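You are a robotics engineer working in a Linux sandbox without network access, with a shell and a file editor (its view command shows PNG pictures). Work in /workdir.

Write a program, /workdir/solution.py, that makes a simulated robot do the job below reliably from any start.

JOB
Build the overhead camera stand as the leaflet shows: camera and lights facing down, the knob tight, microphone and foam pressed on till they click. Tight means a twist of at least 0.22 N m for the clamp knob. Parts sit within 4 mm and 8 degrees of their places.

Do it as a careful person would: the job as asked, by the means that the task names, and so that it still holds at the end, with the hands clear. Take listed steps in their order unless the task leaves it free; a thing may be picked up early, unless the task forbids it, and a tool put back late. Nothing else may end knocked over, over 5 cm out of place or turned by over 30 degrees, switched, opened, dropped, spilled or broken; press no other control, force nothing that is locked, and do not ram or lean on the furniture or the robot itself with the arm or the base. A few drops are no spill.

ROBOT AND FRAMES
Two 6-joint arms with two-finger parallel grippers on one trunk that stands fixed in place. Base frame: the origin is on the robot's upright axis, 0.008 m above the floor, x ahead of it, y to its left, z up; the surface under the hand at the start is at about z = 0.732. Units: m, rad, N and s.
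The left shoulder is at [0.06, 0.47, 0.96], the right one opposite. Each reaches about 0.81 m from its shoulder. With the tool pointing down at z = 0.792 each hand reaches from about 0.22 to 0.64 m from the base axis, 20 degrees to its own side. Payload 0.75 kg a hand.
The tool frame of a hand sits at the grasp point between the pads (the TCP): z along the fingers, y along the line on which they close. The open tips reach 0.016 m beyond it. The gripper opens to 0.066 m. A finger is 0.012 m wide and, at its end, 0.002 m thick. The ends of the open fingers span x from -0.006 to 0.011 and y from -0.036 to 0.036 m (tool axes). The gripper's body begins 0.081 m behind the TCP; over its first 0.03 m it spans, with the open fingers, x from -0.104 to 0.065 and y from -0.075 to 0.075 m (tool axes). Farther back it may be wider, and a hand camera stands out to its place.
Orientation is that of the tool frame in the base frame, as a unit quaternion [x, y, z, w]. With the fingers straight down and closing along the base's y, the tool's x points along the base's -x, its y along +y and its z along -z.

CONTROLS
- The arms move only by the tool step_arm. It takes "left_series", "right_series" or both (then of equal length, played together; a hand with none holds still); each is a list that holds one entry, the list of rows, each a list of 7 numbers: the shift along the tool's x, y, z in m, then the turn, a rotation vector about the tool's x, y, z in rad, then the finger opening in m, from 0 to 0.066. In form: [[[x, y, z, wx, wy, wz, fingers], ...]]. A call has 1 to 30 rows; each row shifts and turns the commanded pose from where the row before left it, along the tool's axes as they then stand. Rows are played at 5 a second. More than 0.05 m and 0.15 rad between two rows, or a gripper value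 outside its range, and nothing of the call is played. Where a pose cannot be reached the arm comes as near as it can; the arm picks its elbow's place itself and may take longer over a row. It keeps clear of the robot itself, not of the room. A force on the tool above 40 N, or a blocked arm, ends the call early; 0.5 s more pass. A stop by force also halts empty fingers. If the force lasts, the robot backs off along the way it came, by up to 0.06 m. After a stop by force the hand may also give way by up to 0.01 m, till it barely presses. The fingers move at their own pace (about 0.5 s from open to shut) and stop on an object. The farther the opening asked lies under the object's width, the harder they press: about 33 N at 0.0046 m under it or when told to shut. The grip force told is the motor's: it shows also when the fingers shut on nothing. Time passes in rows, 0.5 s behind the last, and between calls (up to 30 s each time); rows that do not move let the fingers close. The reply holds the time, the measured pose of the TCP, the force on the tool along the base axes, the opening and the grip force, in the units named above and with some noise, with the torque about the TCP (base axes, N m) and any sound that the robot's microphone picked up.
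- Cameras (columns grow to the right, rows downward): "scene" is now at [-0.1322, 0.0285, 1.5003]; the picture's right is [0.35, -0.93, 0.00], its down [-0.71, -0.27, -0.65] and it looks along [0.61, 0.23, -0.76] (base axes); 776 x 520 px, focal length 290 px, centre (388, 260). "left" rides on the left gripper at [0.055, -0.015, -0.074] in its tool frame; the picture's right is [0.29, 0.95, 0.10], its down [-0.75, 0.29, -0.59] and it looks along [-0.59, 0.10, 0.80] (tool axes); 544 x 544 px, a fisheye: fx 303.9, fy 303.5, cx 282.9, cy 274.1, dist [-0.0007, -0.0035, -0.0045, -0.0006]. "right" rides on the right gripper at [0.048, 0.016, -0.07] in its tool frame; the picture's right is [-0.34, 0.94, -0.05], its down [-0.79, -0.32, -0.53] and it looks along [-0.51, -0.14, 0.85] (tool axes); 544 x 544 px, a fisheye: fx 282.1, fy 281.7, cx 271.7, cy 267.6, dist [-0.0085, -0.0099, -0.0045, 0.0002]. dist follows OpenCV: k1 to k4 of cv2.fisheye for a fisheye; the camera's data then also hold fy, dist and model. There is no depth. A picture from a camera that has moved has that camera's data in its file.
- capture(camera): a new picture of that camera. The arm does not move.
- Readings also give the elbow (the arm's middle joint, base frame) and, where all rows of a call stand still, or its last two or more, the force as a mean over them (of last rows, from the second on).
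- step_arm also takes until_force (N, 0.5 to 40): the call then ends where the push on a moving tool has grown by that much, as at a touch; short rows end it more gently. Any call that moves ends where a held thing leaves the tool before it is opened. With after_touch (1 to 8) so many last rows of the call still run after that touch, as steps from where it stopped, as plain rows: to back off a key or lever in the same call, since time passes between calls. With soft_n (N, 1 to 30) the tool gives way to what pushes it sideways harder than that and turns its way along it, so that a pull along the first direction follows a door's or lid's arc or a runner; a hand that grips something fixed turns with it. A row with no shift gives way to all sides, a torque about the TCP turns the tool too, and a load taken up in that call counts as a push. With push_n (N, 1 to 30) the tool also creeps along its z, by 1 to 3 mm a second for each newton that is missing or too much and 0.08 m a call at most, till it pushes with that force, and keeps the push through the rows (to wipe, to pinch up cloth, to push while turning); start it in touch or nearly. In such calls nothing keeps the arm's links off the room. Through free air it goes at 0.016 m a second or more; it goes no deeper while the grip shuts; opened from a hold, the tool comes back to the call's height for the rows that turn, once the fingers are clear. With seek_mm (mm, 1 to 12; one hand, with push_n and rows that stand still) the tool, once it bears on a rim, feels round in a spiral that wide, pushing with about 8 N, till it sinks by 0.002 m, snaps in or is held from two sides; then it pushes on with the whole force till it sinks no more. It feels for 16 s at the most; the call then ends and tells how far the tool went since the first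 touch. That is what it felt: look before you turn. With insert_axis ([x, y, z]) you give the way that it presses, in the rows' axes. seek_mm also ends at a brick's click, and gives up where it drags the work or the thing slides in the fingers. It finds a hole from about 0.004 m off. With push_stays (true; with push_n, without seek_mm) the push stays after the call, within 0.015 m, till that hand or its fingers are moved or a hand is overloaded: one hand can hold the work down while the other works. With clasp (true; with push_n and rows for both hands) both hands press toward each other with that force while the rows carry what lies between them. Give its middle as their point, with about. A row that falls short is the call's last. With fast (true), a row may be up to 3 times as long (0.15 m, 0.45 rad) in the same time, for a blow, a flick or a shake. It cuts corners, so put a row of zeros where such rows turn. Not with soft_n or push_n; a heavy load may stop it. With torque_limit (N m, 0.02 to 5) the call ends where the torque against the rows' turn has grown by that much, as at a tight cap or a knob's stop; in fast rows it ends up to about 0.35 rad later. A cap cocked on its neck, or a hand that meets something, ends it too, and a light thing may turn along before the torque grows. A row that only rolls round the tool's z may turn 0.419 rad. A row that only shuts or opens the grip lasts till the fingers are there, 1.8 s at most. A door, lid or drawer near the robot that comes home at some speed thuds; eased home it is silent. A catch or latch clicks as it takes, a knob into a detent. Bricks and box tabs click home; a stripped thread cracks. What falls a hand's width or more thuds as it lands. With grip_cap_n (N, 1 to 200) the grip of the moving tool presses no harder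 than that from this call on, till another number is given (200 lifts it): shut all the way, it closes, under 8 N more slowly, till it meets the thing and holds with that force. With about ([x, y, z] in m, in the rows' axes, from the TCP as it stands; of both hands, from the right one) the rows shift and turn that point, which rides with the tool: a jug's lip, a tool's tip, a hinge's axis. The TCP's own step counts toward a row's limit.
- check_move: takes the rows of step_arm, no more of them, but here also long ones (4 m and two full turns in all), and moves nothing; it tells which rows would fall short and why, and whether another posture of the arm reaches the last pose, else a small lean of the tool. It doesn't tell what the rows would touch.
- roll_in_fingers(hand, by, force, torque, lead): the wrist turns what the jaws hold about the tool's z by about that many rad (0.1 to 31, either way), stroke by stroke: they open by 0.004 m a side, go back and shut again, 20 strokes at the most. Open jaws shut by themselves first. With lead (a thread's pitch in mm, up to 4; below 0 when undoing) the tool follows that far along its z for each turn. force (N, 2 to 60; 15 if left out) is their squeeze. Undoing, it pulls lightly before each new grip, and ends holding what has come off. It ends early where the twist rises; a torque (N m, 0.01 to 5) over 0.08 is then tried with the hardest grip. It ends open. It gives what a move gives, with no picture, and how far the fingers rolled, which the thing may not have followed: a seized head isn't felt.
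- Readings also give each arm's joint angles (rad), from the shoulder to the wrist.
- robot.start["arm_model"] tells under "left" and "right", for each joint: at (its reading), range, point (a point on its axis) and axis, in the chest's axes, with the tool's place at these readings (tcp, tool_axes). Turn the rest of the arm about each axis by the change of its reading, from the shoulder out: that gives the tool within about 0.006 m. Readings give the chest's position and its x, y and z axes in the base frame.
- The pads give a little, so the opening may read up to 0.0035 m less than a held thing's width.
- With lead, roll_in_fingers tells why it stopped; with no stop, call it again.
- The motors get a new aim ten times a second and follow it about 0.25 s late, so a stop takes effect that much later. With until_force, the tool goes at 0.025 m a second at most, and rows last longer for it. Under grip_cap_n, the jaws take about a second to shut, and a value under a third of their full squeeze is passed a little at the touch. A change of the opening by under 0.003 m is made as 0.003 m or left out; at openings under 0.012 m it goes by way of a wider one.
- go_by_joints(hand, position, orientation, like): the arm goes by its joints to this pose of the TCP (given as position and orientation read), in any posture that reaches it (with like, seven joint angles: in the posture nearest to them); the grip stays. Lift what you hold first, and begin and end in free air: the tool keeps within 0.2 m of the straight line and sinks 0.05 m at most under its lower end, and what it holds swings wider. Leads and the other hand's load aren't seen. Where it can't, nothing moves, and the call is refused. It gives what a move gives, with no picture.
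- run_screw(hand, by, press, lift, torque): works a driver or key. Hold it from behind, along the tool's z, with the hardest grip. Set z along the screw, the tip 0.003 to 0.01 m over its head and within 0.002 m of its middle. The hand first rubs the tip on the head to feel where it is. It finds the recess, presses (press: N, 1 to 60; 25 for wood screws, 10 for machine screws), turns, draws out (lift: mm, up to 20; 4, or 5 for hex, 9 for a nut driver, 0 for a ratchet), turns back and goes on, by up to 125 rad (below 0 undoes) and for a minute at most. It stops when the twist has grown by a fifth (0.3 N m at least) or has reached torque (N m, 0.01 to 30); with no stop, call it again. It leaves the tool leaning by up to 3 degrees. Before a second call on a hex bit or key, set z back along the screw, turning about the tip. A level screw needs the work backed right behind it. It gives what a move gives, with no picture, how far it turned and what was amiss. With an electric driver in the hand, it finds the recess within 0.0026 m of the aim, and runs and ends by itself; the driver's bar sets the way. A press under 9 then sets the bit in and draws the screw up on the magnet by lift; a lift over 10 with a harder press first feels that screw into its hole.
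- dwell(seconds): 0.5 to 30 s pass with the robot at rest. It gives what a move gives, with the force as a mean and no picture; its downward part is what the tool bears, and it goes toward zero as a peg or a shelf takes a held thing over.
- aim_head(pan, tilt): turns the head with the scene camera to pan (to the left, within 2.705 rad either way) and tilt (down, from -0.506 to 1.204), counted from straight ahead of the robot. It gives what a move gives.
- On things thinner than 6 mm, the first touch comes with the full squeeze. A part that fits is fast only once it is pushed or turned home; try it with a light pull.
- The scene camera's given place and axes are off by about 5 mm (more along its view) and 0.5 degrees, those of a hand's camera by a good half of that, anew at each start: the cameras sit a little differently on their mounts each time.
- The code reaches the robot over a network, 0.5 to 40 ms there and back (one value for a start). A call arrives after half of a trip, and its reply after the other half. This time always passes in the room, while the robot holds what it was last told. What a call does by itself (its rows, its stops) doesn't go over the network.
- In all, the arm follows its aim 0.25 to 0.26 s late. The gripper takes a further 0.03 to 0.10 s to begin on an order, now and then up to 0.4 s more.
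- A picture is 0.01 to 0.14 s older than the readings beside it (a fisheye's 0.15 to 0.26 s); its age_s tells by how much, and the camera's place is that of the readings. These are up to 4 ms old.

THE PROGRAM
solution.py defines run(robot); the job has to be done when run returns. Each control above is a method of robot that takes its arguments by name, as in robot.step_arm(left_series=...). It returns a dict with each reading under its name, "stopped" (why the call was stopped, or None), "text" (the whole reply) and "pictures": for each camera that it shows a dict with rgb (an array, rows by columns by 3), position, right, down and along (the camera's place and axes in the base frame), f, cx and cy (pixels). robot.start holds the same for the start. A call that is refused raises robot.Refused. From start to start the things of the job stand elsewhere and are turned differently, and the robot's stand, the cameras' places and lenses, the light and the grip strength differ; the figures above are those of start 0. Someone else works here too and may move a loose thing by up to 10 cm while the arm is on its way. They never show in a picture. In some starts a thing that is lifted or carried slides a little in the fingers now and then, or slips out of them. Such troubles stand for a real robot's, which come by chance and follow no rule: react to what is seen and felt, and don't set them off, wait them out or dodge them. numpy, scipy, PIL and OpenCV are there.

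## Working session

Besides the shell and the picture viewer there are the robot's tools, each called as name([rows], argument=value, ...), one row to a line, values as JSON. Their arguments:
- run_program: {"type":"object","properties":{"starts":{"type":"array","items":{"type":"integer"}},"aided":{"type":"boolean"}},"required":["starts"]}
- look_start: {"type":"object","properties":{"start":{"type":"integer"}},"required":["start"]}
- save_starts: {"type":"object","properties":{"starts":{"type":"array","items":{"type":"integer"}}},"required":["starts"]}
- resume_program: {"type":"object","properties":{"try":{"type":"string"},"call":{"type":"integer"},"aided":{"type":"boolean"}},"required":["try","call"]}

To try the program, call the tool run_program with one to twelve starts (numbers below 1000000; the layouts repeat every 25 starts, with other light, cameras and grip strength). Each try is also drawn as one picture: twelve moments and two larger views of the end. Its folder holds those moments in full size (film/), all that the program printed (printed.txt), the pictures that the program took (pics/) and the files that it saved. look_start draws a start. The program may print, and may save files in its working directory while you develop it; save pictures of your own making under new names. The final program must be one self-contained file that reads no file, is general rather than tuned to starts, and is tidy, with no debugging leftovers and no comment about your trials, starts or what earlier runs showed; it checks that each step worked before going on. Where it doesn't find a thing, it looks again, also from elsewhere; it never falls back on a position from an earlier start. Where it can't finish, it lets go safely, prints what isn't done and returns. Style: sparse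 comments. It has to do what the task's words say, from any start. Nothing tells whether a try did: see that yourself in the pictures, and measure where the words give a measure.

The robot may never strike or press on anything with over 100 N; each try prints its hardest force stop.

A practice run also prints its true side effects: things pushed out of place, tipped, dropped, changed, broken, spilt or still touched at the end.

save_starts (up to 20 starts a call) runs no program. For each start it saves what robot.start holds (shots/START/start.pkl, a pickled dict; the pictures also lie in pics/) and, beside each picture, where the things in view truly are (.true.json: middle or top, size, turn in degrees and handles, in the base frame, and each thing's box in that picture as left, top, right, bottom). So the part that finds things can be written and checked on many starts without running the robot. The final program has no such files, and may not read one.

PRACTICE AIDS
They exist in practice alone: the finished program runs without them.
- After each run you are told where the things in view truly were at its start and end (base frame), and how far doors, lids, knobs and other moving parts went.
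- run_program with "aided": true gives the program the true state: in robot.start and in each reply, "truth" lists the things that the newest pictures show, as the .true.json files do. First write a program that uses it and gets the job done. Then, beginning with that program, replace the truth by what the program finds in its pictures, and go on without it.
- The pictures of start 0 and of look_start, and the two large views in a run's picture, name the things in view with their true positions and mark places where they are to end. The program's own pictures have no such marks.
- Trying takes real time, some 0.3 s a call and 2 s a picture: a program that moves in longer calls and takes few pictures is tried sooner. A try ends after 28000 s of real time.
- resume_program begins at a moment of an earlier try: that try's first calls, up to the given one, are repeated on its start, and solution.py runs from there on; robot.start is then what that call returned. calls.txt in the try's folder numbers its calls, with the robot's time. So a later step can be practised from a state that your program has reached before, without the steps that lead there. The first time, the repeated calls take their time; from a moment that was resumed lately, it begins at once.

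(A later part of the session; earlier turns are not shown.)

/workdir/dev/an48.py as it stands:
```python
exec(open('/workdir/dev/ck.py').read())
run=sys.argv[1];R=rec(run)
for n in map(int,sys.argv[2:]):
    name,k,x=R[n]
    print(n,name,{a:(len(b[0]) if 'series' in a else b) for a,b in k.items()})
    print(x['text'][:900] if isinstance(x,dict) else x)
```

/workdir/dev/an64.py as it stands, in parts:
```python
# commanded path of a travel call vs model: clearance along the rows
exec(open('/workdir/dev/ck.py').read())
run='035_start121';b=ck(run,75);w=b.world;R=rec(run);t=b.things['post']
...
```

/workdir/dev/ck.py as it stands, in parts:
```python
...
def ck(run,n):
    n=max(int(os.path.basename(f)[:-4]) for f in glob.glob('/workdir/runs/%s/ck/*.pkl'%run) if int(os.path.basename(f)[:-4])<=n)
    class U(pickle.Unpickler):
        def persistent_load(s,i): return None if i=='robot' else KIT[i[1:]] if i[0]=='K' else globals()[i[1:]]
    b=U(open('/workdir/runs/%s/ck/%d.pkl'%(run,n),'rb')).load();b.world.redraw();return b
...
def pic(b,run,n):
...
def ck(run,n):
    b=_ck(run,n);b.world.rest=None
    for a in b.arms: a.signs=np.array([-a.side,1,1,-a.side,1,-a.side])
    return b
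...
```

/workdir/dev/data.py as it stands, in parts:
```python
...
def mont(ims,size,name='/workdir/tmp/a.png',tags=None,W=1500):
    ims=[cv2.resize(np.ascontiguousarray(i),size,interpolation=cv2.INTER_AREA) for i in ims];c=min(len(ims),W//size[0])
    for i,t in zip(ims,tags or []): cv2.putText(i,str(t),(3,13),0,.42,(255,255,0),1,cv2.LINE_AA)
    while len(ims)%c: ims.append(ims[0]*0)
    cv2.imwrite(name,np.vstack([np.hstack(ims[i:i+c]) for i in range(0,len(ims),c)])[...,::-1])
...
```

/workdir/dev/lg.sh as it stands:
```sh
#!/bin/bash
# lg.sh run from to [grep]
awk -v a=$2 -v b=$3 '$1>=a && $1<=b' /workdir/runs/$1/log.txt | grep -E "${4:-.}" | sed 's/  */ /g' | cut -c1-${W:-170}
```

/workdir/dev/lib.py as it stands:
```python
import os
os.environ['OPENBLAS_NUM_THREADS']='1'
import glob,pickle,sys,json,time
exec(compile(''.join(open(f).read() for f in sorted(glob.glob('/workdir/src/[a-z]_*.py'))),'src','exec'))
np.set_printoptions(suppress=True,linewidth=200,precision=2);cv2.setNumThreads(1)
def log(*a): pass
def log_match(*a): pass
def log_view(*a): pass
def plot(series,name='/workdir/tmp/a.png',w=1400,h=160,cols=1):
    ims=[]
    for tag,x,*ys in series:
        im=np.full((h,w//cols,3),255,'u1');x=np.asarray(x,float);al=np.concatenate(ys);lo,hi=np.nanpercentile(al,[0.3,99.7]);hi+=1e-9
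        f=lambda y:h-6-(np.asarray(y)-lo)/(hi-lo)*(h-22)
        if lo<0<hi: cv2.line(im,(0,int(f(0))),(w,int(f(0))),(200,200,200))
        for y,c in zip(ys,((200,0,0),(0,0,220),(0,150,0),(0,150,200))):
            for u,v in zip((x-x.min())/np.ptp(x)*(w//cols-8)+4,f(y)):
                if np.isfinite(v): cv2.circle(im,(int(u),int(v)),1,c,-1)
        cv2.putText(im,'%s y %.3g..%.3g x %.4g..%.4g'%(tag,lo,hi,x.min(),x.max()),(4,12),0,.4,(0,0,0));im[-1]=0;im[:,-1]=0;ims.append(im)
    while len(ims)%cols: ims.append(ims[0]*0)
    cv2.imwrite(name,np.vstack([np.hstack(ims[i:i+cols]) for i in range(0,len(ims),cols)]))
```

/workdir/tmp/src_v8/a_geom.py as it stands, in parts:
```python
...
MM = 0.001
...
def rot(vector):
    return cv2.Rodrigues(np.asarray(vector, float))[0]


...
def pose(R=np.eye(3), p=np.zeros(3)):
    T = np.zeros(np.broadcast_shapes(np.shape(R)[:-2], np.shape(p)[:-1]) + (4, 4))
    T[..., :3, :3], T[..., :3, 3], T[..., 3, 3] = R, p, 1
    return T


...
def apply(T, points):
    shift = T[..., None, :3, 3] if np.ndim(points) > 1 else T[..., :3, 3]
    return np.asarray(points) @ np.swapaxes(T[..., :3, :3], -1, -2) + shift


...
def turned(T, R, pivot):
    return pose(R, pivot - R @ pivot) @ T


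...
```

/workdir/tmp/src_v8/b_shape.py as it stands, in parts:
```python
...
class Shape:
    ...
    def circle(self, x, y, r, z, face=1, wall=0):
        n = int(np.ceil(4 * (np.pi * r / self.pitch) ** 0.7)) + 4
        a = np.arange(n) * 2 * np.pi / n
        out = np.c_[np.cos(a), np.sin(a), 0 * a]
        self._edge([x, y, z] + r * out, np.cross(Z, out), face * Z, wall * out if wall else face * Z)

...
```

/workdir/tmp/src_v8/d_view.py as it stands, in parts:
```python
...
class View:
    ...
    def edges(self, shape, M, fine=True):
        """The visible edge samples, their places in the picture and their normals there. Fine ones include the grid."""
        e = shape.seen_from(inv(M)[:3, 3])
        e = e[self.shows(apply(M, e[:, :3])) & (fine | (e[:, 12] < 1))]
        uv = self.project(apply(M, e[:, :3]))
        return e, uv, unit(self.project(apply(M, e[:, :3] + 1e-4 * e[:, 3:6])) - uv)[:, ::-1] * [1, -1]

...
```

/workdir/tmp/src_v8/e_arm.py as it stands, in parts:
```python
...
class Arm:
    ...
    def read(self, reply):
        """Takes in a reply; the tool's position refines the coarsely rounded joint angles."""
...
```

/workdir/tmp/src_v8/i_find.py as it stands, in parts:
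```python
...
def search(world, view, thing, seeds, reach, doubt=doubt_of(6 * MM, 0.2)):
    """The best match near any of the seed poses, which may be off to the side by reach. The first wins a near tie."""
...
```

```bash
cd /workdir && cat src/d_view.py; sed -n 44,55p src/i_find.py; W=170 dev/lg.sh 035_start121 40 135
```

```text
# ---------------------------------------------------------------- pictures

def camera_pose(picture):
    axes = np.stack([picture["right"], picture["down"], picture["along"]], 1)
    return pose(Rotation.from_matrix(axes).as_matrix(), picture["position"])


class Match:
    """A shape's pose in a camera's frame, with the share of its edges and colours that were found there."""

    def __init__(self, M, score=0.0, count=0, colours=0.0, information=None):
        self.M, self.score, self.count, self.colours, self.information = M, score, count, colours, information
        self.surprise = 0.0

    @property
    def merit(self):
        """Ranks rival poses: the right one explains many edges and the colours too."""
        return self.score * self.colours ** 0.5 * self.count ** 0.2


class Head:
    name, q = "scene", None

    def __init__(self):
        self.mount, self.white = None, np.ones(3)

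    def eye(self, _):
        return self.mount


class View:
    def __init__(self, picture, camera):
        self.camera, self.q, self.lens = camera, camera.q, picture.get("dist")
        self.focal = np.array([picture["f"], picture.get("fy", picture["f"])])
        self.centre = np.array([picture["cx"], picture["cy"]])
        self.image = cv2.GaussianBlur(picture["rgb"].astype(np.float32), (0, 0), 0.7)
        self.size = np.array(self.image.shape[1::-1])
        self.fingers = [] if self.q is None else placed(finger_shape(camera.width).solids, inv(camera.mount))
        self.blockers, self.grains = self.fingers, {}
        self.glare = np.clip(0.97 * np.percentile(self.image[::2, ::2, 1], 99.8), 205, 240)

    @property
    def pose(self):
        return self.camera.eye(self.q)

    def balance(self, uv):
        """Takes the camera's colour cast from places that are mostly grey."""
        pixels = self.sample(uv[None])[0].clip(1)
        self.camera.white = np.median(pixels / pixels.mean(1, keepdims=True), 0)

    def tints(self):
        """How well each pixel shows each of the colours, from 0 to 1."""
        rgb = self.image / self.camera.white.astype(np.float32)
        red, green, blue = np.moveaxis(np.log(rgb + 7), 2, 0)
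        warm, gold, hue, light = red - green, green - blue, red - blue, np.log(rgb.mean(2) + 1)
        light += 1.2 * hue - np.median(np.r_[4.8, light[(hue > 0.3) & (hue < 0.8) & (light > 4)]])
        grey = ramp(np.minimum(warm, gold), -0.25, -0.12)
        bright = [ramp(warm, 0.75, 1.05), ramp(warm, 0.36, 0.52) * ramp(warm, 1.3, 1.05) * ramp(gold, 0.1, 0.25),
                  ramp(gold, 0.58, 0.8) * ramp(abs(warm - 0.22), 0.4, 0.27),
                  ramp(warm, -0.05, -0.22) * ramp(gold, 0, 0.2), ramp(gold, -0.12, -0.28)]
        neutral = grey * ramp(hue, 0.38, 0.24)
        return np.dstack([grey * ramp(hue, 0.8, 0.55) * ramp(light, 0.2, -0.1), neutral * ramp(light, -0.1, 0.12),
                          *bright, np.maximum(neutral, 0.45 * (1 - np.max(bright, 0)))])

    def project(self, P):
        if self.lens is None:
            return P[..., :2] / np.maximum(P[..., 2:], 1e-3) * self.focal + self.centre
        r = np.hypot(P[..., 0], P[..., 1])
        t = np.arctan2(r, P[..., 2])
        bent = t * np.polyval([*self.lens[::-1], 1], t * t)
        return P[..., :2] * (bent / np.maximum(r, 1e-9))[..., None] * self.focal + self.centre

    def inside(self, uv):
        within = (uv > 4).all(-1) & (uv < self.size - 5).all(-1)
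        return within if self.lens is None else within & (norm((uv - self.centre) / self.focal, axis=-1) < 0.95)

    def sample(self, uv, image=None, mode=cv2.INTER_CUBIC):
        uv = uv.astype(np.float32)
        return cv2.remap(self.image if image is None else image, uv[..., 0], uv[..., 1], mode,
                         borderMode=cv2.BORDER_REPLICATE)

    def shows(self, P):
        return self.inside(self.project(P)) & (P[:, 2] > 0.01) & ~hidden(self.blockers, np.zeros(3), P, 0.7 * MM)

    def edges(self, shape, M, fine=True):
        """The visible edge samples, their places in the picture and their normals there. Fine ones include the grid."""
        e = shape.seen_from(inv(M)[:3, 3])
        e = e[self.shows(apply(M, e[:, :3])) & (fine | (e[:, 12] < 1))]
        uv = self.project(apply(M, e[:, :3]))
        return e, uv, unit(self.project(apply(M, e[:, :3] + 1e-4 * e[:, 3:6])) - uv)[:, ::-1] * [1, -1]

    def crossings(self, e, uv, normal, reach):
        """The three clearest edges across each sample: their offsets in pixels and their weights."""
        offsets = np.arange(-reach - 3, reach + 4)
        along = normal[:, None, ::-1] * [-1, 1]
        profile = sum(self.sample(uv[:, None] + offsets[:, None] * normal[:, None] + k * along)
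                      for k in (-1.5, 0, 1.5)) / 3
        light = np.maximum(profile.mean(2), 0)
        ridge = 1.3 * np.maximum(2 * light[:, 2:-2] - light[:, :-4] - light[:, 4:], 0)
        change = np.where(e[:, 12:13] > 0, ridge, norm(profile[:, 3:-1] - profile[:, 1:-3], axis=2))
        a, b, c = change[:, :-2], change[:, 1:-1], change[:, 2:]
        place = offsets[3:-3] + np.clip((a - c) / np.minimum(2 * (a - 2 * b + c), -1e-6), -0.5, 0.5)
        contrast = (b / (5 + 0.06 * light[:, 3:-3])) ** 2
        weight = ((b > a) & (b >= c)) * contrast / (1 + contrast) * np.sqrt(b / (b.max(1, keepdims=True) + 1e-6))
        best = np.argsort(-weight, 1)[:, :3]
        return np.take_along_axis(place, best, 1), np.take_along_axis(weight, best, 1)

    def slopes(self, M, points, normal):
        P = apply(M, points)
        uv = self.project(P)
        g = np.stack([((self.project(P + 1e-5 * axis) - uv) * normal).sum(1) for axis in M[:3, :3].T], 1) / 1e-5
        return uv, np.c_[g, np.cross(points, g)]

    def fit(self, shape, M, expected, doubt, reaches):
        """Pulls the shape's edges onto the picture's, against a prior pose with covariance doubt."""
        prior = np.linalg.inv(doubt)
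        for reach in reaches:
            e, start, normal = self.edges(shape, M, reach < 5)
            if len(e) < 6:
                return Match(M)
            offsets, weights = self.crossings(e, start, normal, reach)
            for spread in reach * np.array([0.6, 0.45, 0.3, 0.3]):
                uv, J = self.slopes(M, e[:, :3], normal)
                misses = offsets - ((uv - start) * normal).sum(1)[:, None]
                trust = weights * np.exp(-0.5 * (misses / spread) ** 2)
                pick = np.arange(len(e)), trust.argmax(1)
                W = trust[pick] / (1.5 * spread) ** 2 / (1 + (e[:, 13] / MM) ** 2)
                H = J.T @ (J * W[:, None])
                M = M @ step(np.linalg.solve(H + prior, J.T @ (W * misses[pick]) + prior @ gap(M, expected)))
        colours = self.agreement(shape, M)[0]
        score = trust[pick].mean() * min(1, 0.4 + 0.8 * colours)
        H *= 60 / (60 + len(e))
        depth_doubt = np.r_[shape.middle - inv(M)[:3, 3], 0, 0, 0] * 0.3 * MM / shape.radius
        pull = H @ depth_doubt
        return Match(M, score, len(e), colours, H - np.outer(pull, pull) / (1 + pull @ depth_doubt))

    def spots(self, shape, M):
        """The visible colour spots: their places in the picture, their colours and their weights."""
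        s, eye = shape.spots, inv(M)[:3, 3]
        facing = (unit(eye - s[:, :3]) * s[:, 3:6]).sum(1)
        seen = (facing > 0.25) & self.shows(apply(M, s[:, :3])) & ~hidden(shape.solids, eye, s[:, :3] + MM * s[:, 3:6], 0)
        return self.project(apply(M, s[seen, :3])), s[seen, 6].astype(int), facing[seen]

    def agreement(self, shape, M, shifts=np.zeros((1, 2))):
        uv, colours, weights = self.spots(shape, M)
        u, v = np.clip(uv + shifts[:, None] + 0.5, 0, self.size - 1).astype(int).T
        glare = self.image[v, u, 1] > self.glare
        return (weights @ np.maximum(self.tints[v, u, colours[:, None]], 0.6 * glare) + 0.4) / (weights.sum() + 0.5)

    def directions(self, blur):
        """The picture's edges as doubled-angle vectors."""
        if blur not in self.grains:
            image = cv2.GaussianBlur(self.image, (0, 0), 0.6 * blur)
            scale = (24 + 0.32 * image.mean(2, keepdims=True)) / blur ** 0.5
            gx, gy = cv2.Sobel(image, -1, 1, 0) / scale, cv2.Sobel(image, -1, 0, 1) / scale
            xx, yy, xy = (gx * gx).sum(2), (gy * gy).sum(2), (gx * gy).sum(2)
            grain = np.dstack([xx - yy, 2 * xy]) / (1 + xx + yy)[..., None]
            self.grains[blur] = cv2.GaussianBlur(grain, (0, 0), 1.2 * blur)
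        return self.grains[blur]

    def sweep(self, shape, poses):
        """How well the edges of a wooden shape agree with the picture's in each of the poses."""
        M, scores = inv(self.pose) @ poses, []
        e = shape.seen_from(inv(M[len(M) // 2])[:3, 3])
        e = e[norm(apply(M[len(M) // 2], e[:, :3]), axis=1) < 0.45]
        covered = cv2.dilate(cv2.erode(self.tints[..., :-1].max(2), np.ones((5, 5))), np.ones((17, 17)))
        grain = self.directions(2) * (1 - covered.astype(np.float32))[..., None]
        for some in np.array_split(M, 12):
            uv, ahead = (self.project(apply(some, e[:, :3] + k * e[:, 3:6])) for k in (0, MM))
            u, v = np.moveaxis(unit(ahead - uv), 2, 0)
            found = self.sample(uv, grain, cv2.INTER_NEAREST) * self.inside(uv)[..., None] if len(e) else uv
            scores.extend((found[..., 0] * (v * v - u * u) - 2 * found[..., 1] * u * v).sum(1))
        return np.array(scores)

    def slide(self, shape, M, reach, blur=1):
        """Shifts the shape across the picture to where its edges and colours agree best."""
        e, uv, n = (a[::max(1, len(a) // 150)] for a in self.edges(shape, M, False))
        if len(e) < 6:
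            return Match(M)
        marks = 2 * blur * np.arange(-(reach // (2 * blur)), reach // (2 * blur) + 1)
        shifts = np.stack(np.meshgrid(marks, marks), -1).reshape(-1, 2)
        found = self.sample(uv + shifts[:, None], self.directions(blur), cv2.INTER_NEAREST)
        scores = found.reshape(len(shifts), -1) @ np.c_[n[:, 0] ** 2 - n[:, 1] ** 2, 2 * n[:, 0] * n[:, 1]].ravel()
        scores = scores / (len(e) + 8) * (0.3 + 0.7 * self.agreement(shape, M, shifts))
        middle = apply(M, e[:, :3].mean(0))
        J = (self.project(middle + 1e-5 * np.eye(3)) - self.project(middle)).T / 1e-5
        return Match(moved(M, np.linalg.pinv(J) @ shifts[scores.argmax()]), scores.max(), len(e))
        cv2.circle(best, (int(column), int(row)), half - 3, 0, -1)
    return found


def lying(thing, point):
    """The ways in which a thing may lie around a point."""
    count = 60 if thing.shape.radius > 0.05 else 24
    for R in thing.rests:
        alike = (thing.kind.sides or count) if abs(R[2, 2]) > 0.999 else 1
        yield from thing.around(point, spins(count)[:count // alike, :3, :3] @ R)


41 lead [0.272 0.123 0.757] ((0.93 weight))
45 board [0.441 0.067 0.747] -86.93
45 see 10 l base track ok 0.69 n765 s1 [-0.4 -0.4 -0.2 -3.1 0.3 -0.7]
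45 see 11 l weight recognise foot 4 ok 0.76 n93 s0 
45 see 12 l camera recognise foot -2 BAD 0.31 n163 s0 
45 see 13 l post recognise foot 9 ok 0.57 n184 s0 
45 see 14 l spacer recognise foot 5 BAD 0.41 n91 s0 
45 see 15 l knob recognise foot 10 BAD 0.49 n75 s0 
45 lead [0.566 0.180 0.757] ((0.73 first light) (0.73 second light) (0.94 first light) (0.94 second light) (0.98 spacer) (0.96 knob))
49 board [0.447 0.067 0.747] -86.22
49 see 16 l base track ok 0.68 n614 s0 [-0.4 0.4 0.6 2.4 -2.0 -0.2]
49 see 17 l post track ok 0.69 n137 s3 [-2.3 -2.0 3.1 -20.1 7.7 -10.5]
49 see 18 l yoke recognise foot 7 ok 0.72 n412 s0 
49 see 19 l foam recognise foot 2 ok 0.85 n85 s0 
49 see 20 l camera recognise foot -14 BAD 0.50 n159 s0 
49 see 21 l first light recognise foot -6 BAD 0.29 n125 s0 
49 see 22 l second light recognise foot -6 BAD 0.29 n125 s0 
49 see 23 l microphone recognise foot 26 BAD 0.44 n95 s0 
49 see 24 l spacer recognise foot 7 ok 0.75 n136 s0 
49 see 25 l knob recognise foot 1 BAD 0.50 n102 s0 
49 lead [0.311 -0.174 0.757] ((0.85 battery))
55 board [0.446 0.067 0.746] -86.36
55 see 26 r base track ok 0.78 n166 s0 [0.9 -1.0 -0.1 -0.4 -0.3 -0.4]
55 see 27 r boom recognise foot 10 ok 0.71 n340 s0 
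55 see 28 r battery recognise foot 5 ok 0.77 n168 s0 
55 see 29 r camera recognise foot -7 BAD 0.23 n193 s0 
55 see 30 r first light recognise foot 8 BAD 0.34 n109 s0 
55 see 31 r second light recognise foot 8 BAD 0.34 n109 s0 
55 lead [0.551 -0.282 0.757] ((0.84 microphone))
59 board [0.447 0.065 0.746] -86.56
59 see 32 r post track BAD 0.06 n10 s0 [-0.1 -0.1 0.2 -0.1 0.2 0.3]
59 see 33 r camera recognise foot 3 BAD 0.54 n93 s0 
59 see 34 r first light recognise foot 4 BAD 0.24 n125 s0 
59 see 35 r first light recognise foot -1 BAD 0.48 n65 s0 
59 see 36 r second light recognise foot 4 BAD 0.24 n125 s0 
59 see 37 r second light recognise foot -1 BAD 0.48 n65 s0 
59 see 38 r microphone recognise foot 5 ok 0.58 n119 s0 
59 see 39 r knob recognise foot -3 BAD 0.40 n94 s0 
59 see 40 r knob recognise foot 7 BAD 0.44 n140 s0 
59 lead [0.311 0.237 0.757] ((0.8 first light) (0.8 second light))
65 board [0.445 0.068 0.746] -86.26
65 see 41 l base track ok 0.76 n516 s0 [-0.1 0.4 -0.4 0.2 0.2 0.7]
65 see 42 l yoke track ok 0.70 n460 s0 [-0.2 0.4 0.5 1.7 -0.9 0.4]
65 see 43 l weight track ok 0.70 n126 s1 [-0.2 1.2 3.6 -5.8 2.1 0.0]
65 see 44 l camera recognise foot -2 BAD 0.17 n170 s0 
65 see 45 l first light recognise foot 6 ok 0.84 n125 s0 
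65 see 46 l second light recognise foot -1 BAD 0.16 n86 s0 
65 see 47 l second light recognise foot -4 BAD 0.25 n139 s0 
65 see 48 l knob recognise foot 1 ok 0.82 n139 s0 
65 see 49 l washer recognise foot 10 ok 0.63 n87 s0 
65 lead [0.365 0.462 0.757] ((0.69 second light))
69 board [0.445 0.068 0.746] -86.25
69 see 50 l yoke track ok 0.75 n325 s0 [-0.4 0.5 -0.2 -2.5 0.9 0.8]
69 see 51 l knob track ok 0.89 n89 s0 [0.2 0.5 -1.2 3.0 -1.5 4.3]
69 see 52 l second light recognise foot -2 ok 0.83 n131 s0 
69 see 53 l camera recognise foot -23 BAD 0.20 n109 s0 
69 lead [0.614 -0.099 0.757] ((0.58 camera))
75 board [0.447 0.068 0.746] -86.33
75 see 54 r base track ok 0.59 n180 s1 [0.1 0.2 -1.3 1.7 -1.2 2.1]
75 see 55 r boom track ok 0.62 n454 s1 [0.9 -1.9 2.0 -10.6 5.2 2.0]
75 see 56 r post track BAD 0.38 n215 s1 [-0.0 0.4 0.2 2.9 2.1 -6.5]
75 see 57 r microphone track ok 0.70 n94 s1 [0.5 -0.9 -0.3 0.9 -0.8 0.3]
75 see 58 r camera recognise foot 4 ok 0.86 n277 s0 
75 see 59 r post recognise foot -2 ok 0.69 n113 s0 
75 ===== post t 130 cpu 33
79 board [0.446 0.071 0.746] -86.46
79 see 60 r base track ok 0.66 n508 s2 [-1.2 -0.8 -0.7 -0.5 -2.3 -1.7]
79 see 61 r boom track ok 0.65 n351 s1 [-0.0 -0.3 0.1 2.9 -4.2 2.2]
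79 see 62 r battery track ok 0.55 n20 s1 [-0.4 0.9 -0.7 32.3 2.3 7.3]
79 see 63 r foam track ok 0.78 n39 s2 [1.4 -2.1 -4.0 2.1 15.9 -0.1]
79 see 64 r camera track ok 0.84 n234 s2 [-0.9 0.5 -0.5 -0.7 -0.4 -2.4]
79 see 65 r post recognise foot 6 ok 0.55 n180 s0 [1.6 1.2 -0.9 4.8 -38.4 -103.5]
83 board [0.447 0.069 0.746] -86.4
83 see 66 r base track ok 0.66 n561 s0 [0.4 0.2 -0.1 1.4 -0.2 -0.4]
83 see 67 r boom track ok 0.59 n473 s1 [0.2 0.2 0.3 -0.5 6.0 -2.7]
83 see 68 r foam track ok 0.83 n85 s1 [0.1 0.6 -0.8 -3.6 -0.3 0.5]
83 see 69 r camera track ok 0.83 n275 s1 [0.4 -0.3 0.1 0.4 2.4 1.8]
83 see 70 r microphone track ok 0.75 n90 s0 [-0.0 -0.2 0.1 5.6 14.0 0.1]
83 see 71 r post track ok 0.54 n185 s1 [-0.3 -0.0 0.1 3.9 -5.8 -7.3]
83 see 72 r post dispute 0.31 ok 0.65 n138 s0 [-4.8 -4.4 -8.6 -6.4 41.1 311.2]
83 misfit post 76.5 -2.2 92.5
83 plan post ((left [0.518 0.097 0.755] lean 14 w 19 0.9) (left [0.318 0.120 0.767] lean 15 w 19 0.4) (right [0.318 0.120 0.767] lean 45 w 19 3.7) (right [0.442 0.086 0.7
90 see 73 l post track ok 0.68 n138 s2 [1.9 0.4 -0.8 -0.2 -2.7 -20.1]
93 see 74 l post track ok 0.73 n136 s0 [0.2 0.2 0.1 -1.9 1.8 1.7]
95 l at part [0.2 0.1 0.5 5.4 -1.3 2.3] F [-0.900 0.900 -0.600] w 33.0 
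96 l closed 19.19 F [1.8 -1.5 0.7] w 18.5 
99 see 75 l post track ok 0.64 n95 s0 [-0.2 -0.2 1.0 5.1 6.7 -5.6]
99 in hand vs plan [-0.3 0.2 0.4 5.9 -0.0 -1.2]
99 plan post ((left [0.318 0.120 0.767] lean 15 w 19 0.4) (right [0.318 0.120 0.767] lean 45 w 19 3.7) (right [0.442 0.086 0.758] lean 45 w 19 2))
100 EVENT thud None
103 see 76 l post track ok 0.44 n106 s6 [-0.3 -2.4 -0.7 28.8 2.8 -8.3]
103 see 77 l post rival ok 0.63 n99 s0 [6.9 -0.4 1.2 3.2 87.7 11.7]
103 board [0.446 0.069 0.746] -86.54
103 see 78 l base track BAD 0.05 n385 s1 [0.8 -0.0 -0.6 -1.2 0.9 0.1]
103 see 79 l boom track ok 0.73 n101 s1 [0.7 -1.2 -0.2 -1.3 -2.1 -1.1]
103 see 80 l weight track BAD 0.10 n109 s5 [-1.8 -0.6 -0.9 12.6 -37.5 -1.7]
105 l h 16.6 [-7.1 -3.4 -0.4 4.2 0.9 -22.0] F [5.9 4.1 2.3] w 18.5 
106 l h 9.0 [-7.6 -4.9 0.1 -0.4 3.3 -14.1] F [3.8 3.1 3.0] w 18.5 
107 l h 0.9 [-8.1 -4.9 -1.2 3.6 4.0 -30.2] F [5.6 2.4 4.6] w 18.5 
110 ===== post t 188 cpu 44
115 board [0.449 0.069 0.746] -86.16
115 see 81 l base track BAD 0.07 n645 s2 [0.3 -1.7 -0.6 -4.1 -2.0 -0.6]
115 see 82 l boom track ok 0.70 n471 s13 [1.4 1.2 0.4 -3.4 -1.3 19.5]
115 see 83 l post recognise foot 23 ok 0.60 n149 s0 [10.9 2.2 -6.2 12.4 90.9 10.1]
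119 board [0.445 0.068 0.746] -86.02
119 see 84 l base track BAD 0.08 n744 s1 [0.2 -1.3 0.3 -0.2 0.7 3.1]
119 see 85 l boom track ok 0.65 n359 s4 [1.3 0.6 -1.2 3.7 1.6 4.9]
119 see 86 l first light track ok 0.77 n150 s3 [0.1 2.0 -0.3 -11.9 7.6 -0.6]
119 see 87 l post track ok 0.51 n180 s10 [-2.4 -0.4 0.5 -3.9 -6.2 127.3]
119 see 88 l post dispute 0.08 ok 0.51 n184 s0 [-3.1 -1.0 2.5 21.8 -73.3 5.2]
119 misfit post 127.3 12.2 91.7
119 plan post ((right [0.321 0.127 0.770] lean 40 w 19 2) (right [0.441 0.086 0.758] lean 45 w 19 2))
126 see 89 r post track ok 0.54 n136 s3 [-1.4 -0.5 1.8 -1.6 -17.8 -8.7]
129 see 90 r post track ok 0.48 n136 s0 [-0.4 0.1 -0.5 1.7 -3.8 -0.1]
```

```bash
cd /workdir && cat > dev/an65.py <<'E'
exec(open('/workdir/dev/ck.py').read())
run='035_start121';b=ck(run,75);ims=[];tags=[]
t=b.things['post'];print(t.pose)
for n in (45,49,75,79,83,90):
    v=pic(b,run,n)
    F=turned(t.pose,rot(np.pi*t.pose[:3,0]),apply(t.pose,75*MM*b.world.scale*Z))
    im=(255*(v.rgb/255.)**.75).astype('u1')
    for name,T,col in (('as',t.pose,(255,0,0)),('flip',F,(0,255,0))):
        m=search(b.world,v,t,[T],.015)
        print(n,name,'score %.2f count %d col %.2f merit %.2f'%(m.score,m.count,m.colours,m.merit),apply(v.pose@m.M,75*MM*Z),(v.pose@m.M)[:3,2])
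        if name=='flip':
          for u in v.edges(t.shape,m.M)[1]: cv2.circle(im,(int(u[0]),int(u[1])),1,col,-1)
    ims.append(im);tags.append('%d'%n)
mont(ims,(500,500),tags=tags)
E
cat dev/data.py | head -40; python3 dev/an65.py
```

```text
exec(open('/workdir/dev/lib.py').read())
NAMES={'stand base':'base','post':'post','lamp yoke':'yoke','spacer block':'spacer','boom':'boom','washer':'washer','counterweight':'weight','camera':'camera','puck light':'first light','spare battery':'battery','clamp knob':'knob','microphone':'microphone','foam windshield':'foam'}
STARTS=[1,7,10,11,14,22,23,24,30,34]
def raw(st): return pickle.load(open('/workdir/runs/016_start%d/views.pkl'%st,'rb'))
def mont(ims,size,name='/workdir/tmp/a.png',tags=None,W=1500):
    ims=[cv2.resize(np.ascontiguousarray(i),size,interpolation=cv2.INTER_AREA) for i in ims];c=min(len(ims),W//size[0])
    for i,t in zip(ims,tags or []): cv2.putText(i,str(t),(3,13),0,.42,(255,255,0),1,cv2.LINE_AA)
    while len(ims)%c: ims.append(ims[0]*0)
    cv2.imwrite(name,np.vstack([np.hstack(ims[i:i+c]) for i in range(0,len(ims),c)])[...,::-1])
class FakeRobot:
    def __init__(s,st): s.start=pickle.load(open('/workdir/runs/016_start%d/rec.pkl'%st,'rb'))[2]
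def setup(st):
    d=raw(st);r=FakeRobot(st);arms={n:Arm(r,n,k) for n,k in(('left',1),('right',-1))}
    T={n:Thing(n,KIT[n]) for n in KIT};w=World(r,list(arms.values()),list(T.values()));w.scale=d['scale'];w.redraw()
    for n,a in arms.items(): a.__dict__.update(d['arms'][n]);a.q=a.home
    w.P[:49,:49]=d['P'][:49,:49];w.put(T['base'],d['base'],doubt_of(.001,.003));w.table_height=d['base'][2,3]-.008
    V=[]
    for v in d['views']:
        a=arms[v['arm']];a.q=v['q'];a.width=v['width'];x=View(v['picture'],a);x.tag={'puck':'first light','puck2':'second light'}.get(v['tag'],v['tag']);x.rgb=v['picture']['rgb'];V.append(x);a.q=a.home
    tr={}
    for t in d['truth']:
        n=NAMES.get(t['name'],t['name']);tr['second light' if n in tr else n]=t
    sys.path.insert(0,'/workdir/dev');import replay
    for _,_,x in replay.load('/workdir/runs/016_start%d'%st):
        for t in x.get('truth',[]):
            if t['name'] not in NAMES: tr[t['name']]=t
    off=T['base'].middle-tr['base']['centre']-1.2*MM*Z
    for t in tr.values():
        if 'centre' in t: t['at']=t['centre']+off
    w.head.mount=camera_pose(d['scene']);sc=View(d['scene'],w.head);sc.rgb=d['scene']['rgb']
    for c,v in((w.head,sc),*[(v.camera,v) for v in V if v.tag=='cal'][::3]):
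        x=v.sample(v.spots(T['base'].shape,inv(v.pose)@T['base'].pose)[0][None])[0];c.white=np.median(x/x.mean(1,keepdims=True),0)
    return w,T,V,sc,tr
def crop(v,items,size=150,pad=14):
    al=np.vstack(items);c=(al.min(0)+al.max(0))/2;r=np.ptp(al,axis=0).max()/2+pad;z=size/2/r
    im=cv2.warpAffine((255*(v.rgb/255.)**.75).astype('u1'),np.array([[z,0,size/2-z*c[0]],[0,z,size/2-z*c[1]]]),(size,size),flags=cv2.INTER_CUBIC)
    for u in (al-c)*z+size/2: cv2.circle(im,(int(u[0]*16),int(u[1]*16)),4,(0,255,0),-1,cv2.LINE_AA,4)
    return im
def furnish(w,T,tr):
    t=tr['camera stand leaflet'];l=T['leaflet'];l.size=t['size'][0]/.427/w.scale;w.redraw();R=rot(Z*t['yaw']*DEG);w.put(l,l.around(t['at'],R),doubt_of(.005,.01))
[[-0.13 -0.93  0.34  0.52]
 [-0.01 -0.34 -0.94  0.1 ]
 [ 0.99 -0.13  0.03  0.75]
 [ 0.    0.    0.    1.  ]]
45 as score 0.62 count 165 col 0.74 merit 1.48 [0.54 0.03 0.76] [ 0.36 -0.93 -0.02]
45 flip score 0.65 count 222 col 0.76 merit 1.67 [0.55 0.03 0.75] [-0.34  0.94 -0.  ]
49 as score 0.71 count 136 col 0.92 merit 1.83 [0.54 0.03 0.76] [ 0.35 -0.94 -0.03]
49 flip score 0.74 count 195 col 0.99 merit 2.12 [0.54 0.03 0.76] [-0.35  0.94  0.02]
75 as score 0.69 count 113 col 0.87 merit 1.65 [0.55 0.03 0.75] [ 0.34 -0.94  0.03]
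75 flip score 0.78 count 95 col 0.99 merit 1.93 [0.54 0.04 0.75] [-0.36  0.93  0.04]
79 as score 0.55 count 180 col 0.83 merit 1.40 [0.54 0.03 0.75] [ 0.35 -0.94 -0.  ]
79 flip score 0.84 count 140 col 0.99 merit 2.25 [0.54 0.03 0.75] [-0.35  0.94  0.  ]
83 as score 0.63 count 143 col 0.88 merit 1.59 [0.54 0.03 0.75] [ 0.36 -0.93 -0.02]
83 flip score 0.76 count 168 col 0.99 merit 2.10 [0.54 0.03 0.75] [-0.36  0.93  0.01]
90 as score 0.69 count 138 col 0.95 merit 1.79 [0.54 0.03 0.76] [ 0.35 -0.94 -0.02]
90 flip score 0.78 count 164 col 0.99 merit 2.14 [0.54 0.03 0.76] [-0.35  0.94  0.01]
```

View /workdir/tmp/a.png

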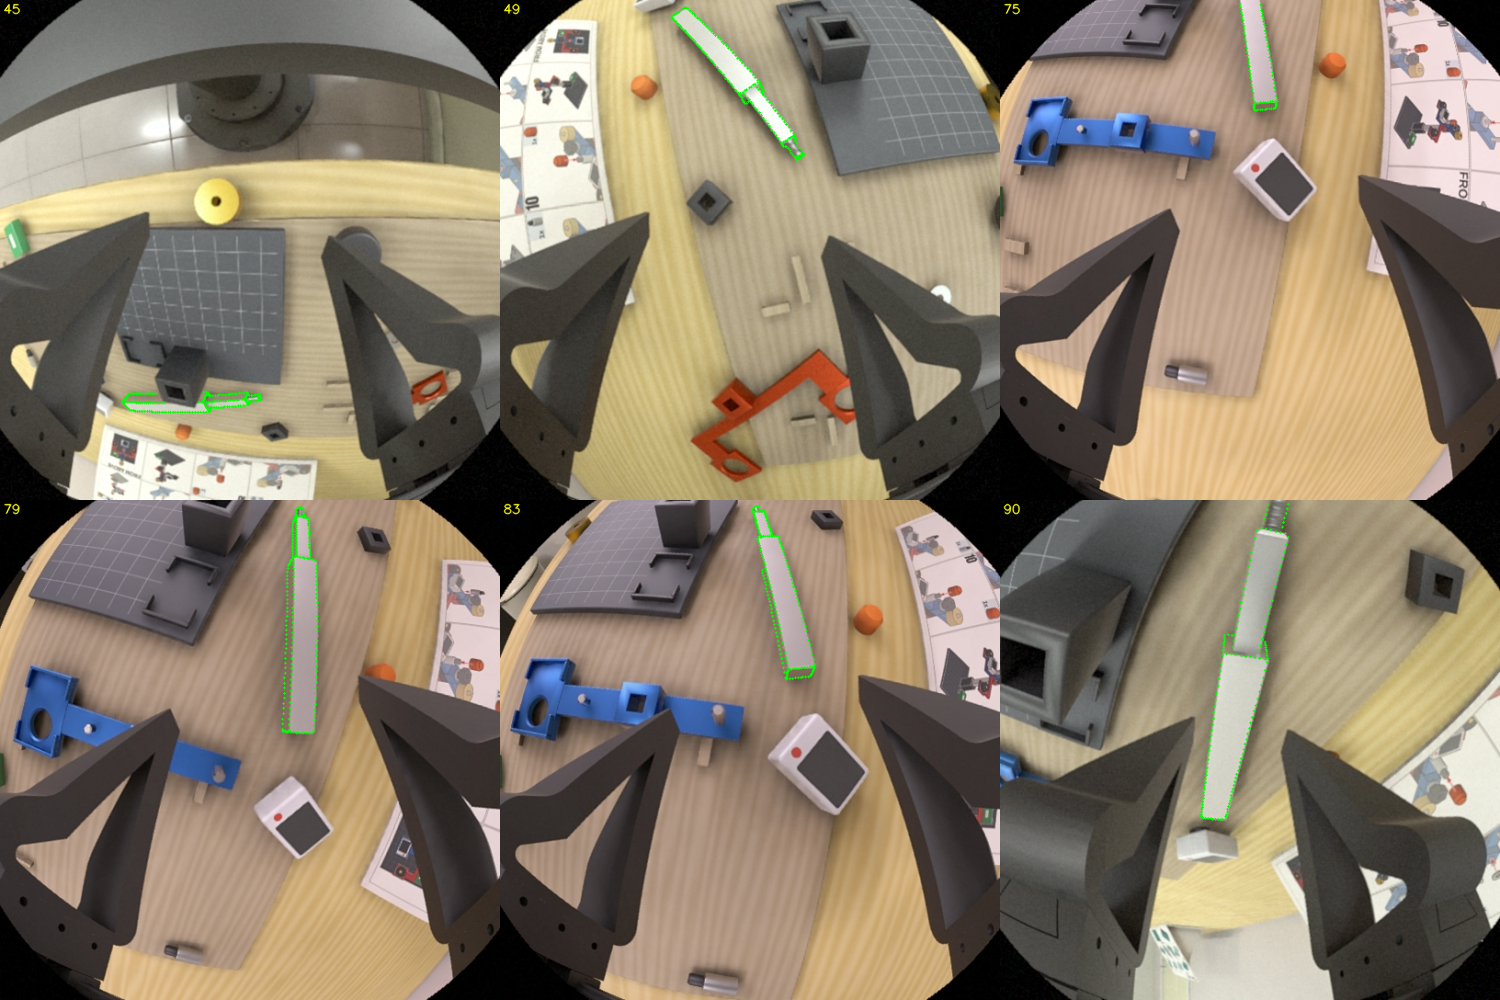

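```bash
cd /workdir && W=210 dev/lg.sh 035_start93 985 1075 | grep -v "track ok" | head -90; python3 dev/an48.py 035_start93 1067 1068 1069 1070 | cut -c1-600
```

```text
987 see 647 l camera track BAD 0.36 n235 s5 [-0.3 0.2 -0.2 8.5 14.4 0.7]
994 see 650 l post track BAD 0.63 n9 s0 [0.1 0.0 0.1 -0.3 0.2 -0.1]
994 see 654 l camera track BAD 0.35 n233 s5 [-0.4 0.3 -0.1 12.8 10.2 5.5]
995 see 657 r spacer track BAD 0.99 n6 s0 [0.1 -0.0 0.0 -0.1 0.1 -0.4]
1004 l over 9.1 [0.000 0.000 0.000] [-0.9 0.8 -0.2 5.2 -1.8 0.9] F [2.1 -2.2 0.8] w 36.4 
1005 l h 7.3 [-1.6 0.3 -2.3 5.0 6.6 -1.5] F [5.1 -5.4 0.0] w 36.4 
1006 l h 5.3 [0.2 0.1 0.3 0.4 -3.3 -1.6] F [-1.5 2.7 -0.5] w 36.4 
1008 see 665 l post track BAD 0.58 n7 s0 [0.1 -0.0 0.1 -0.0 0.0 0.0]
1008 see 669 l camera track BAD 0.34 n233 s4 [-0.2 0.1 0.3 3.0 6.8 10.1]
1008 entered 0.8 3.4 0.4
1009 l h 1.0 [-0.2 -0.0 -0.9 0.5 -1.6 -0.1] F [0.000 0.200 1.200] w 36.4 
1010 l h -1.1 [-0.6 1.2 -0.7 5.4 2.4 -1.2] F [4.0 -4.1 3.2] w 36.4 
1011 l h -3.1 [-0.6 1.5 -2.5 6.0 3.0 5.1] F [-1.6 1.1 3.6] w 36.4 
1013 see 672 l yoke track BAD 0.25 n89 s2 [-0.2 -0.1 -0.2 0.2 0.7 1.4]
1013 see 675 l camera track BAD 0.27 n231 s4 [0.4 -0.1 0.4 2.1 10.8 7.9]
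1013 entered 1.4 -0.5 0.3
1019 misfit first light 1.0 0.1 0.8
1019 misfit first light 1.0 0.1 0.8
1019 ===== second light t 1624 cpu 180
1026 board [0.479 0.160 0.742] -85.35
1026 see 693 l second light recognise foot 6 ok 0.88 n122 s0 [-0.4 -0.9 -0.7 -5.8 2.4 -0.0]
1030 board [0.475 0.159 0.742] -85.26
1030 see 695 l second light dispute 0.09 ok 0.79 n141 s0 [-0.3 -0.3 0.5 -0.5 0.5 95.0]
1030 misfit second light 273.5 -157.5 1.3
1030 plan second light ((left [0.416 0.501 0.741] lean 1 w 39 0) (left [0.420 0.226 0.896] lean 1 w 39 0.2))
1040 l at part [0.4 -0.1 0.2 -1.6 -1.0 8.7] F [-1.1 -0.8 1.4] w 52.9 
1041 l closed 38.53 F [-1.8 -0.2 2.8] w 36.2 
1044 in hand vs plan [0.2 0.3 0.6 1.3 1.1 8.6]
1044 plan second light ((left [0.420 0.226 0.896] lean 1 w 39 0.3))
1055 see 707 l post track BAD 0.51 n9 s0 [-0.2 0.0 0.3 -0.3 -0.6 -3.0]
1065 l over 9.2 [0.000 0.000 0.000] [0.5 -0.3 0.2 -3.1 -5.4 0.8] F [-2.0 1.6 -1.8] w 36.2 
1066 l h 7.0 [-1.6 0.9 -1.4 0.5 2.9 -1.1] F [-0.4 0.3 2.7] w 36.2 
1067 l h 5.0 [-1.4 0.9 -3.0 4.7 6.3 2.8] F [0.5 -0.5 5.6] w 36.2 
1069 EVENT thud, thud, thud None
1072 see 735 r first light track BAD 0.11 n101 s1 [-0.1 -0.2 0.4 -2.1 -5.0 0.2]
1073 l over 9.2 [0.000 0.000 0.000] [0.1 0.2 0.2 -0.0 -2.4 -4.6] F [-0.300 -0.200 0.200] w 36.2 
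1074 l h 6.9 [-0.7 0.8 -0.4 2.6 2.9 0.2] F [-0.1 -0.3 1.3] w 36.2 
1075 l h 4.9 [-0.6 0.4 -0.4 2.4 3.1 -0.3] F [-0.300 -0.500 0.800] w 36.2 
1067 step_arm {'left_series': 3}
time_s: 1692.5
left_position: [0.424, 0.2287, 0.9335]
left_orientation: [-0.688, 0.725, -0.015, 0.012]
left_wrist_force: [0.5, -0.5, 5.6]
left_ft_torque: [0.04, 0.07, 0.02]
left_width: 0.0362
left_grip_force: 26.8
left_joint angles: [0.593, 0.3, 0.0, 1.595, -0.017, 1.211, 2.117]
left_elbow: [0.181, 0.3889, 1.229]
right_position: [0.2666, 0.1521, 0.9958]
right_orientation: [0.083, 0.89, 0.36, 0.267]
right_wrist_force: [1.0, 0.5, -1.1]
right_ft_torque: [-0.06, 0.0, 0.05]
right_width: 0.0659
right_grip_force: 0.0
right_joint angles: [1.374, 0.599, 0.0, 1.169, -0.731, 0.653, 1.986]
right_elbow: [0.103, -0.2562, 1.1741]
left joints allow a turn about the tool's z of: [5.061, -0.873]
chest position: [-0.0002, 0.0001, 0.9601]
chest axes: [[1.0, 0.0, 0.0001], [0.0, 1.0, 0.0], [-0.0001, 0.0, 1.0]]
head pan, tilt: [0.002, 0.901]
1068 step_arm {'left_series': 3}
time_s: 1693.6
left_position: [0.4242, 0.2289, 0.9386]
left_orientation: [-0.688, 0.725, -0.017, 0.012]
left_wrist_force: [-0.3, 0.5, -2.8]
left_ft_torque: [-0.05, -0.03, 0.01]
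left_width: 0.0362
left_grip_force: 27.2
left_joint angles: [0.592, 0.291, 0.0, 1.59, -0.017, 1.22, 2.115]
left_elbow: [0.1787, 0.3901, 1.2301]
right_position: [0.2666, 0.1521, 0.9958]
right_orientation: [0.083, 0.89, 0.36, 0.267]
right_wrist_force: [0.3, 1.5, -0.2]
right_ft_torque: [0.06, 0.02, 0.06]
right_width: 0.0659
right_grip_force: 0.0
right_joint angles: [1.374, 0.599, 0.0, 1.169, -0.731, 0.653, 1.986]
right_elbow: [0.103, -0.2562, 1.1741]
left joints allow a turn about the tool's z of: [5.061, -0.873]
chest position: [-0.0001, 0.0001, 0.9601]
chest axes: [[1.0, 0.0, 0.0], [0.0, 1.0, 0.0], [0.0, 0.0, 1.0]]
head pan, tilt: [0.002, 0.901]
1069 step_arm {'left_series': 3}
time_s: 1694.8
left_position: [0.4243, 0.2285, 0.9384]
left_orientation: [-0.688, 0.725, -0.017, 0.011]
left_wrist_force: [-2.6, 2.5, -0.1]
left_ft_torque: [-0.03, -0.05, -0.06]
left_width: 0.0362
left_grip_force: 26.8
left_joint angles: [0.592, 0.293, 0.0, 1.588, -0.016, 1.222, 2.115]
left_elbow: [0.1787, 0.3901, 1.2301]
right_position: [0.2666, 0.1521, 0.9958]
right_orientation: [0.083, 0.89, 0.36, 0.267]
right_wrist_force: [-0.2, 0.8, -0.2]
right_ft_torque: [0.01, 0.04, 0.04]
right_width: 0.0659
right_grip_force: 0.0
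right_joint angles: [1.374, 0.599, 0.0, 1.169, -0.731, 0.653, 1.986]
right_elbow: [0.103, -0.2562, 1.1741]
left joints allow a turn about the tool's z of: [5.061, -0.873]
chest position: [-0.0001, 0.0001, 0.9601]
chest axes: [[1.0, 0.0, 0.0], [0.0, 1.0, 0.0], [0.0, 0.0, 1.0]]
head pan, tilt: [0.002, 0.901]
heard: thud, thud, thud
1070 dwell {'seconds': 0.5}
time_s: 1695.8
left_position: [0.4243, 0.2285, 0.9384]
left_orientation: [-0.688, 0.725, -0.017, 0.011]
left_wrist_force: [-3.2, 2.8, 0.0]
left_mean force: [-2.5, 2.04, -0.92]
left_ft_torque: [-0.05, -0.04, -0.06]
left_width: 0.0362
left_grip_force: 27.6
left_joint angles: [0.592, 0.293, 0.0, 1.588, -0.016, 1.222, 2.115]
left_elbow: [0.1787, 0.3901, 1.2301]
right_position: [0.2666, 0.1521, 0.9958]
right_orientation: [0.083, 0.89, 0.36, 0.267]
right_wrist_force: [-0.3, 1.2, 0.0]
right_mean force: [0.39, 1.11, -0.01]
right_ft_torque: [0.02, -0.01, 0.07]
right_width: 0.0659
right_grip_force: 0.0
right_joint angles: [1.374, 0.599, 0.0, 1.169, -0.731, 0.653, 1.986]
right_elbow: [0.103, -0.2562, 1.1741]
chest position: [-0.0001, 0.0001, 0.9601]
chest axes: [[1.0, 0.0, 0.0], [0.0, 1.0, 0.0], [0.0, 0.0, 1.0]]
head pan, tilt: [0.002, 0.901]
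```

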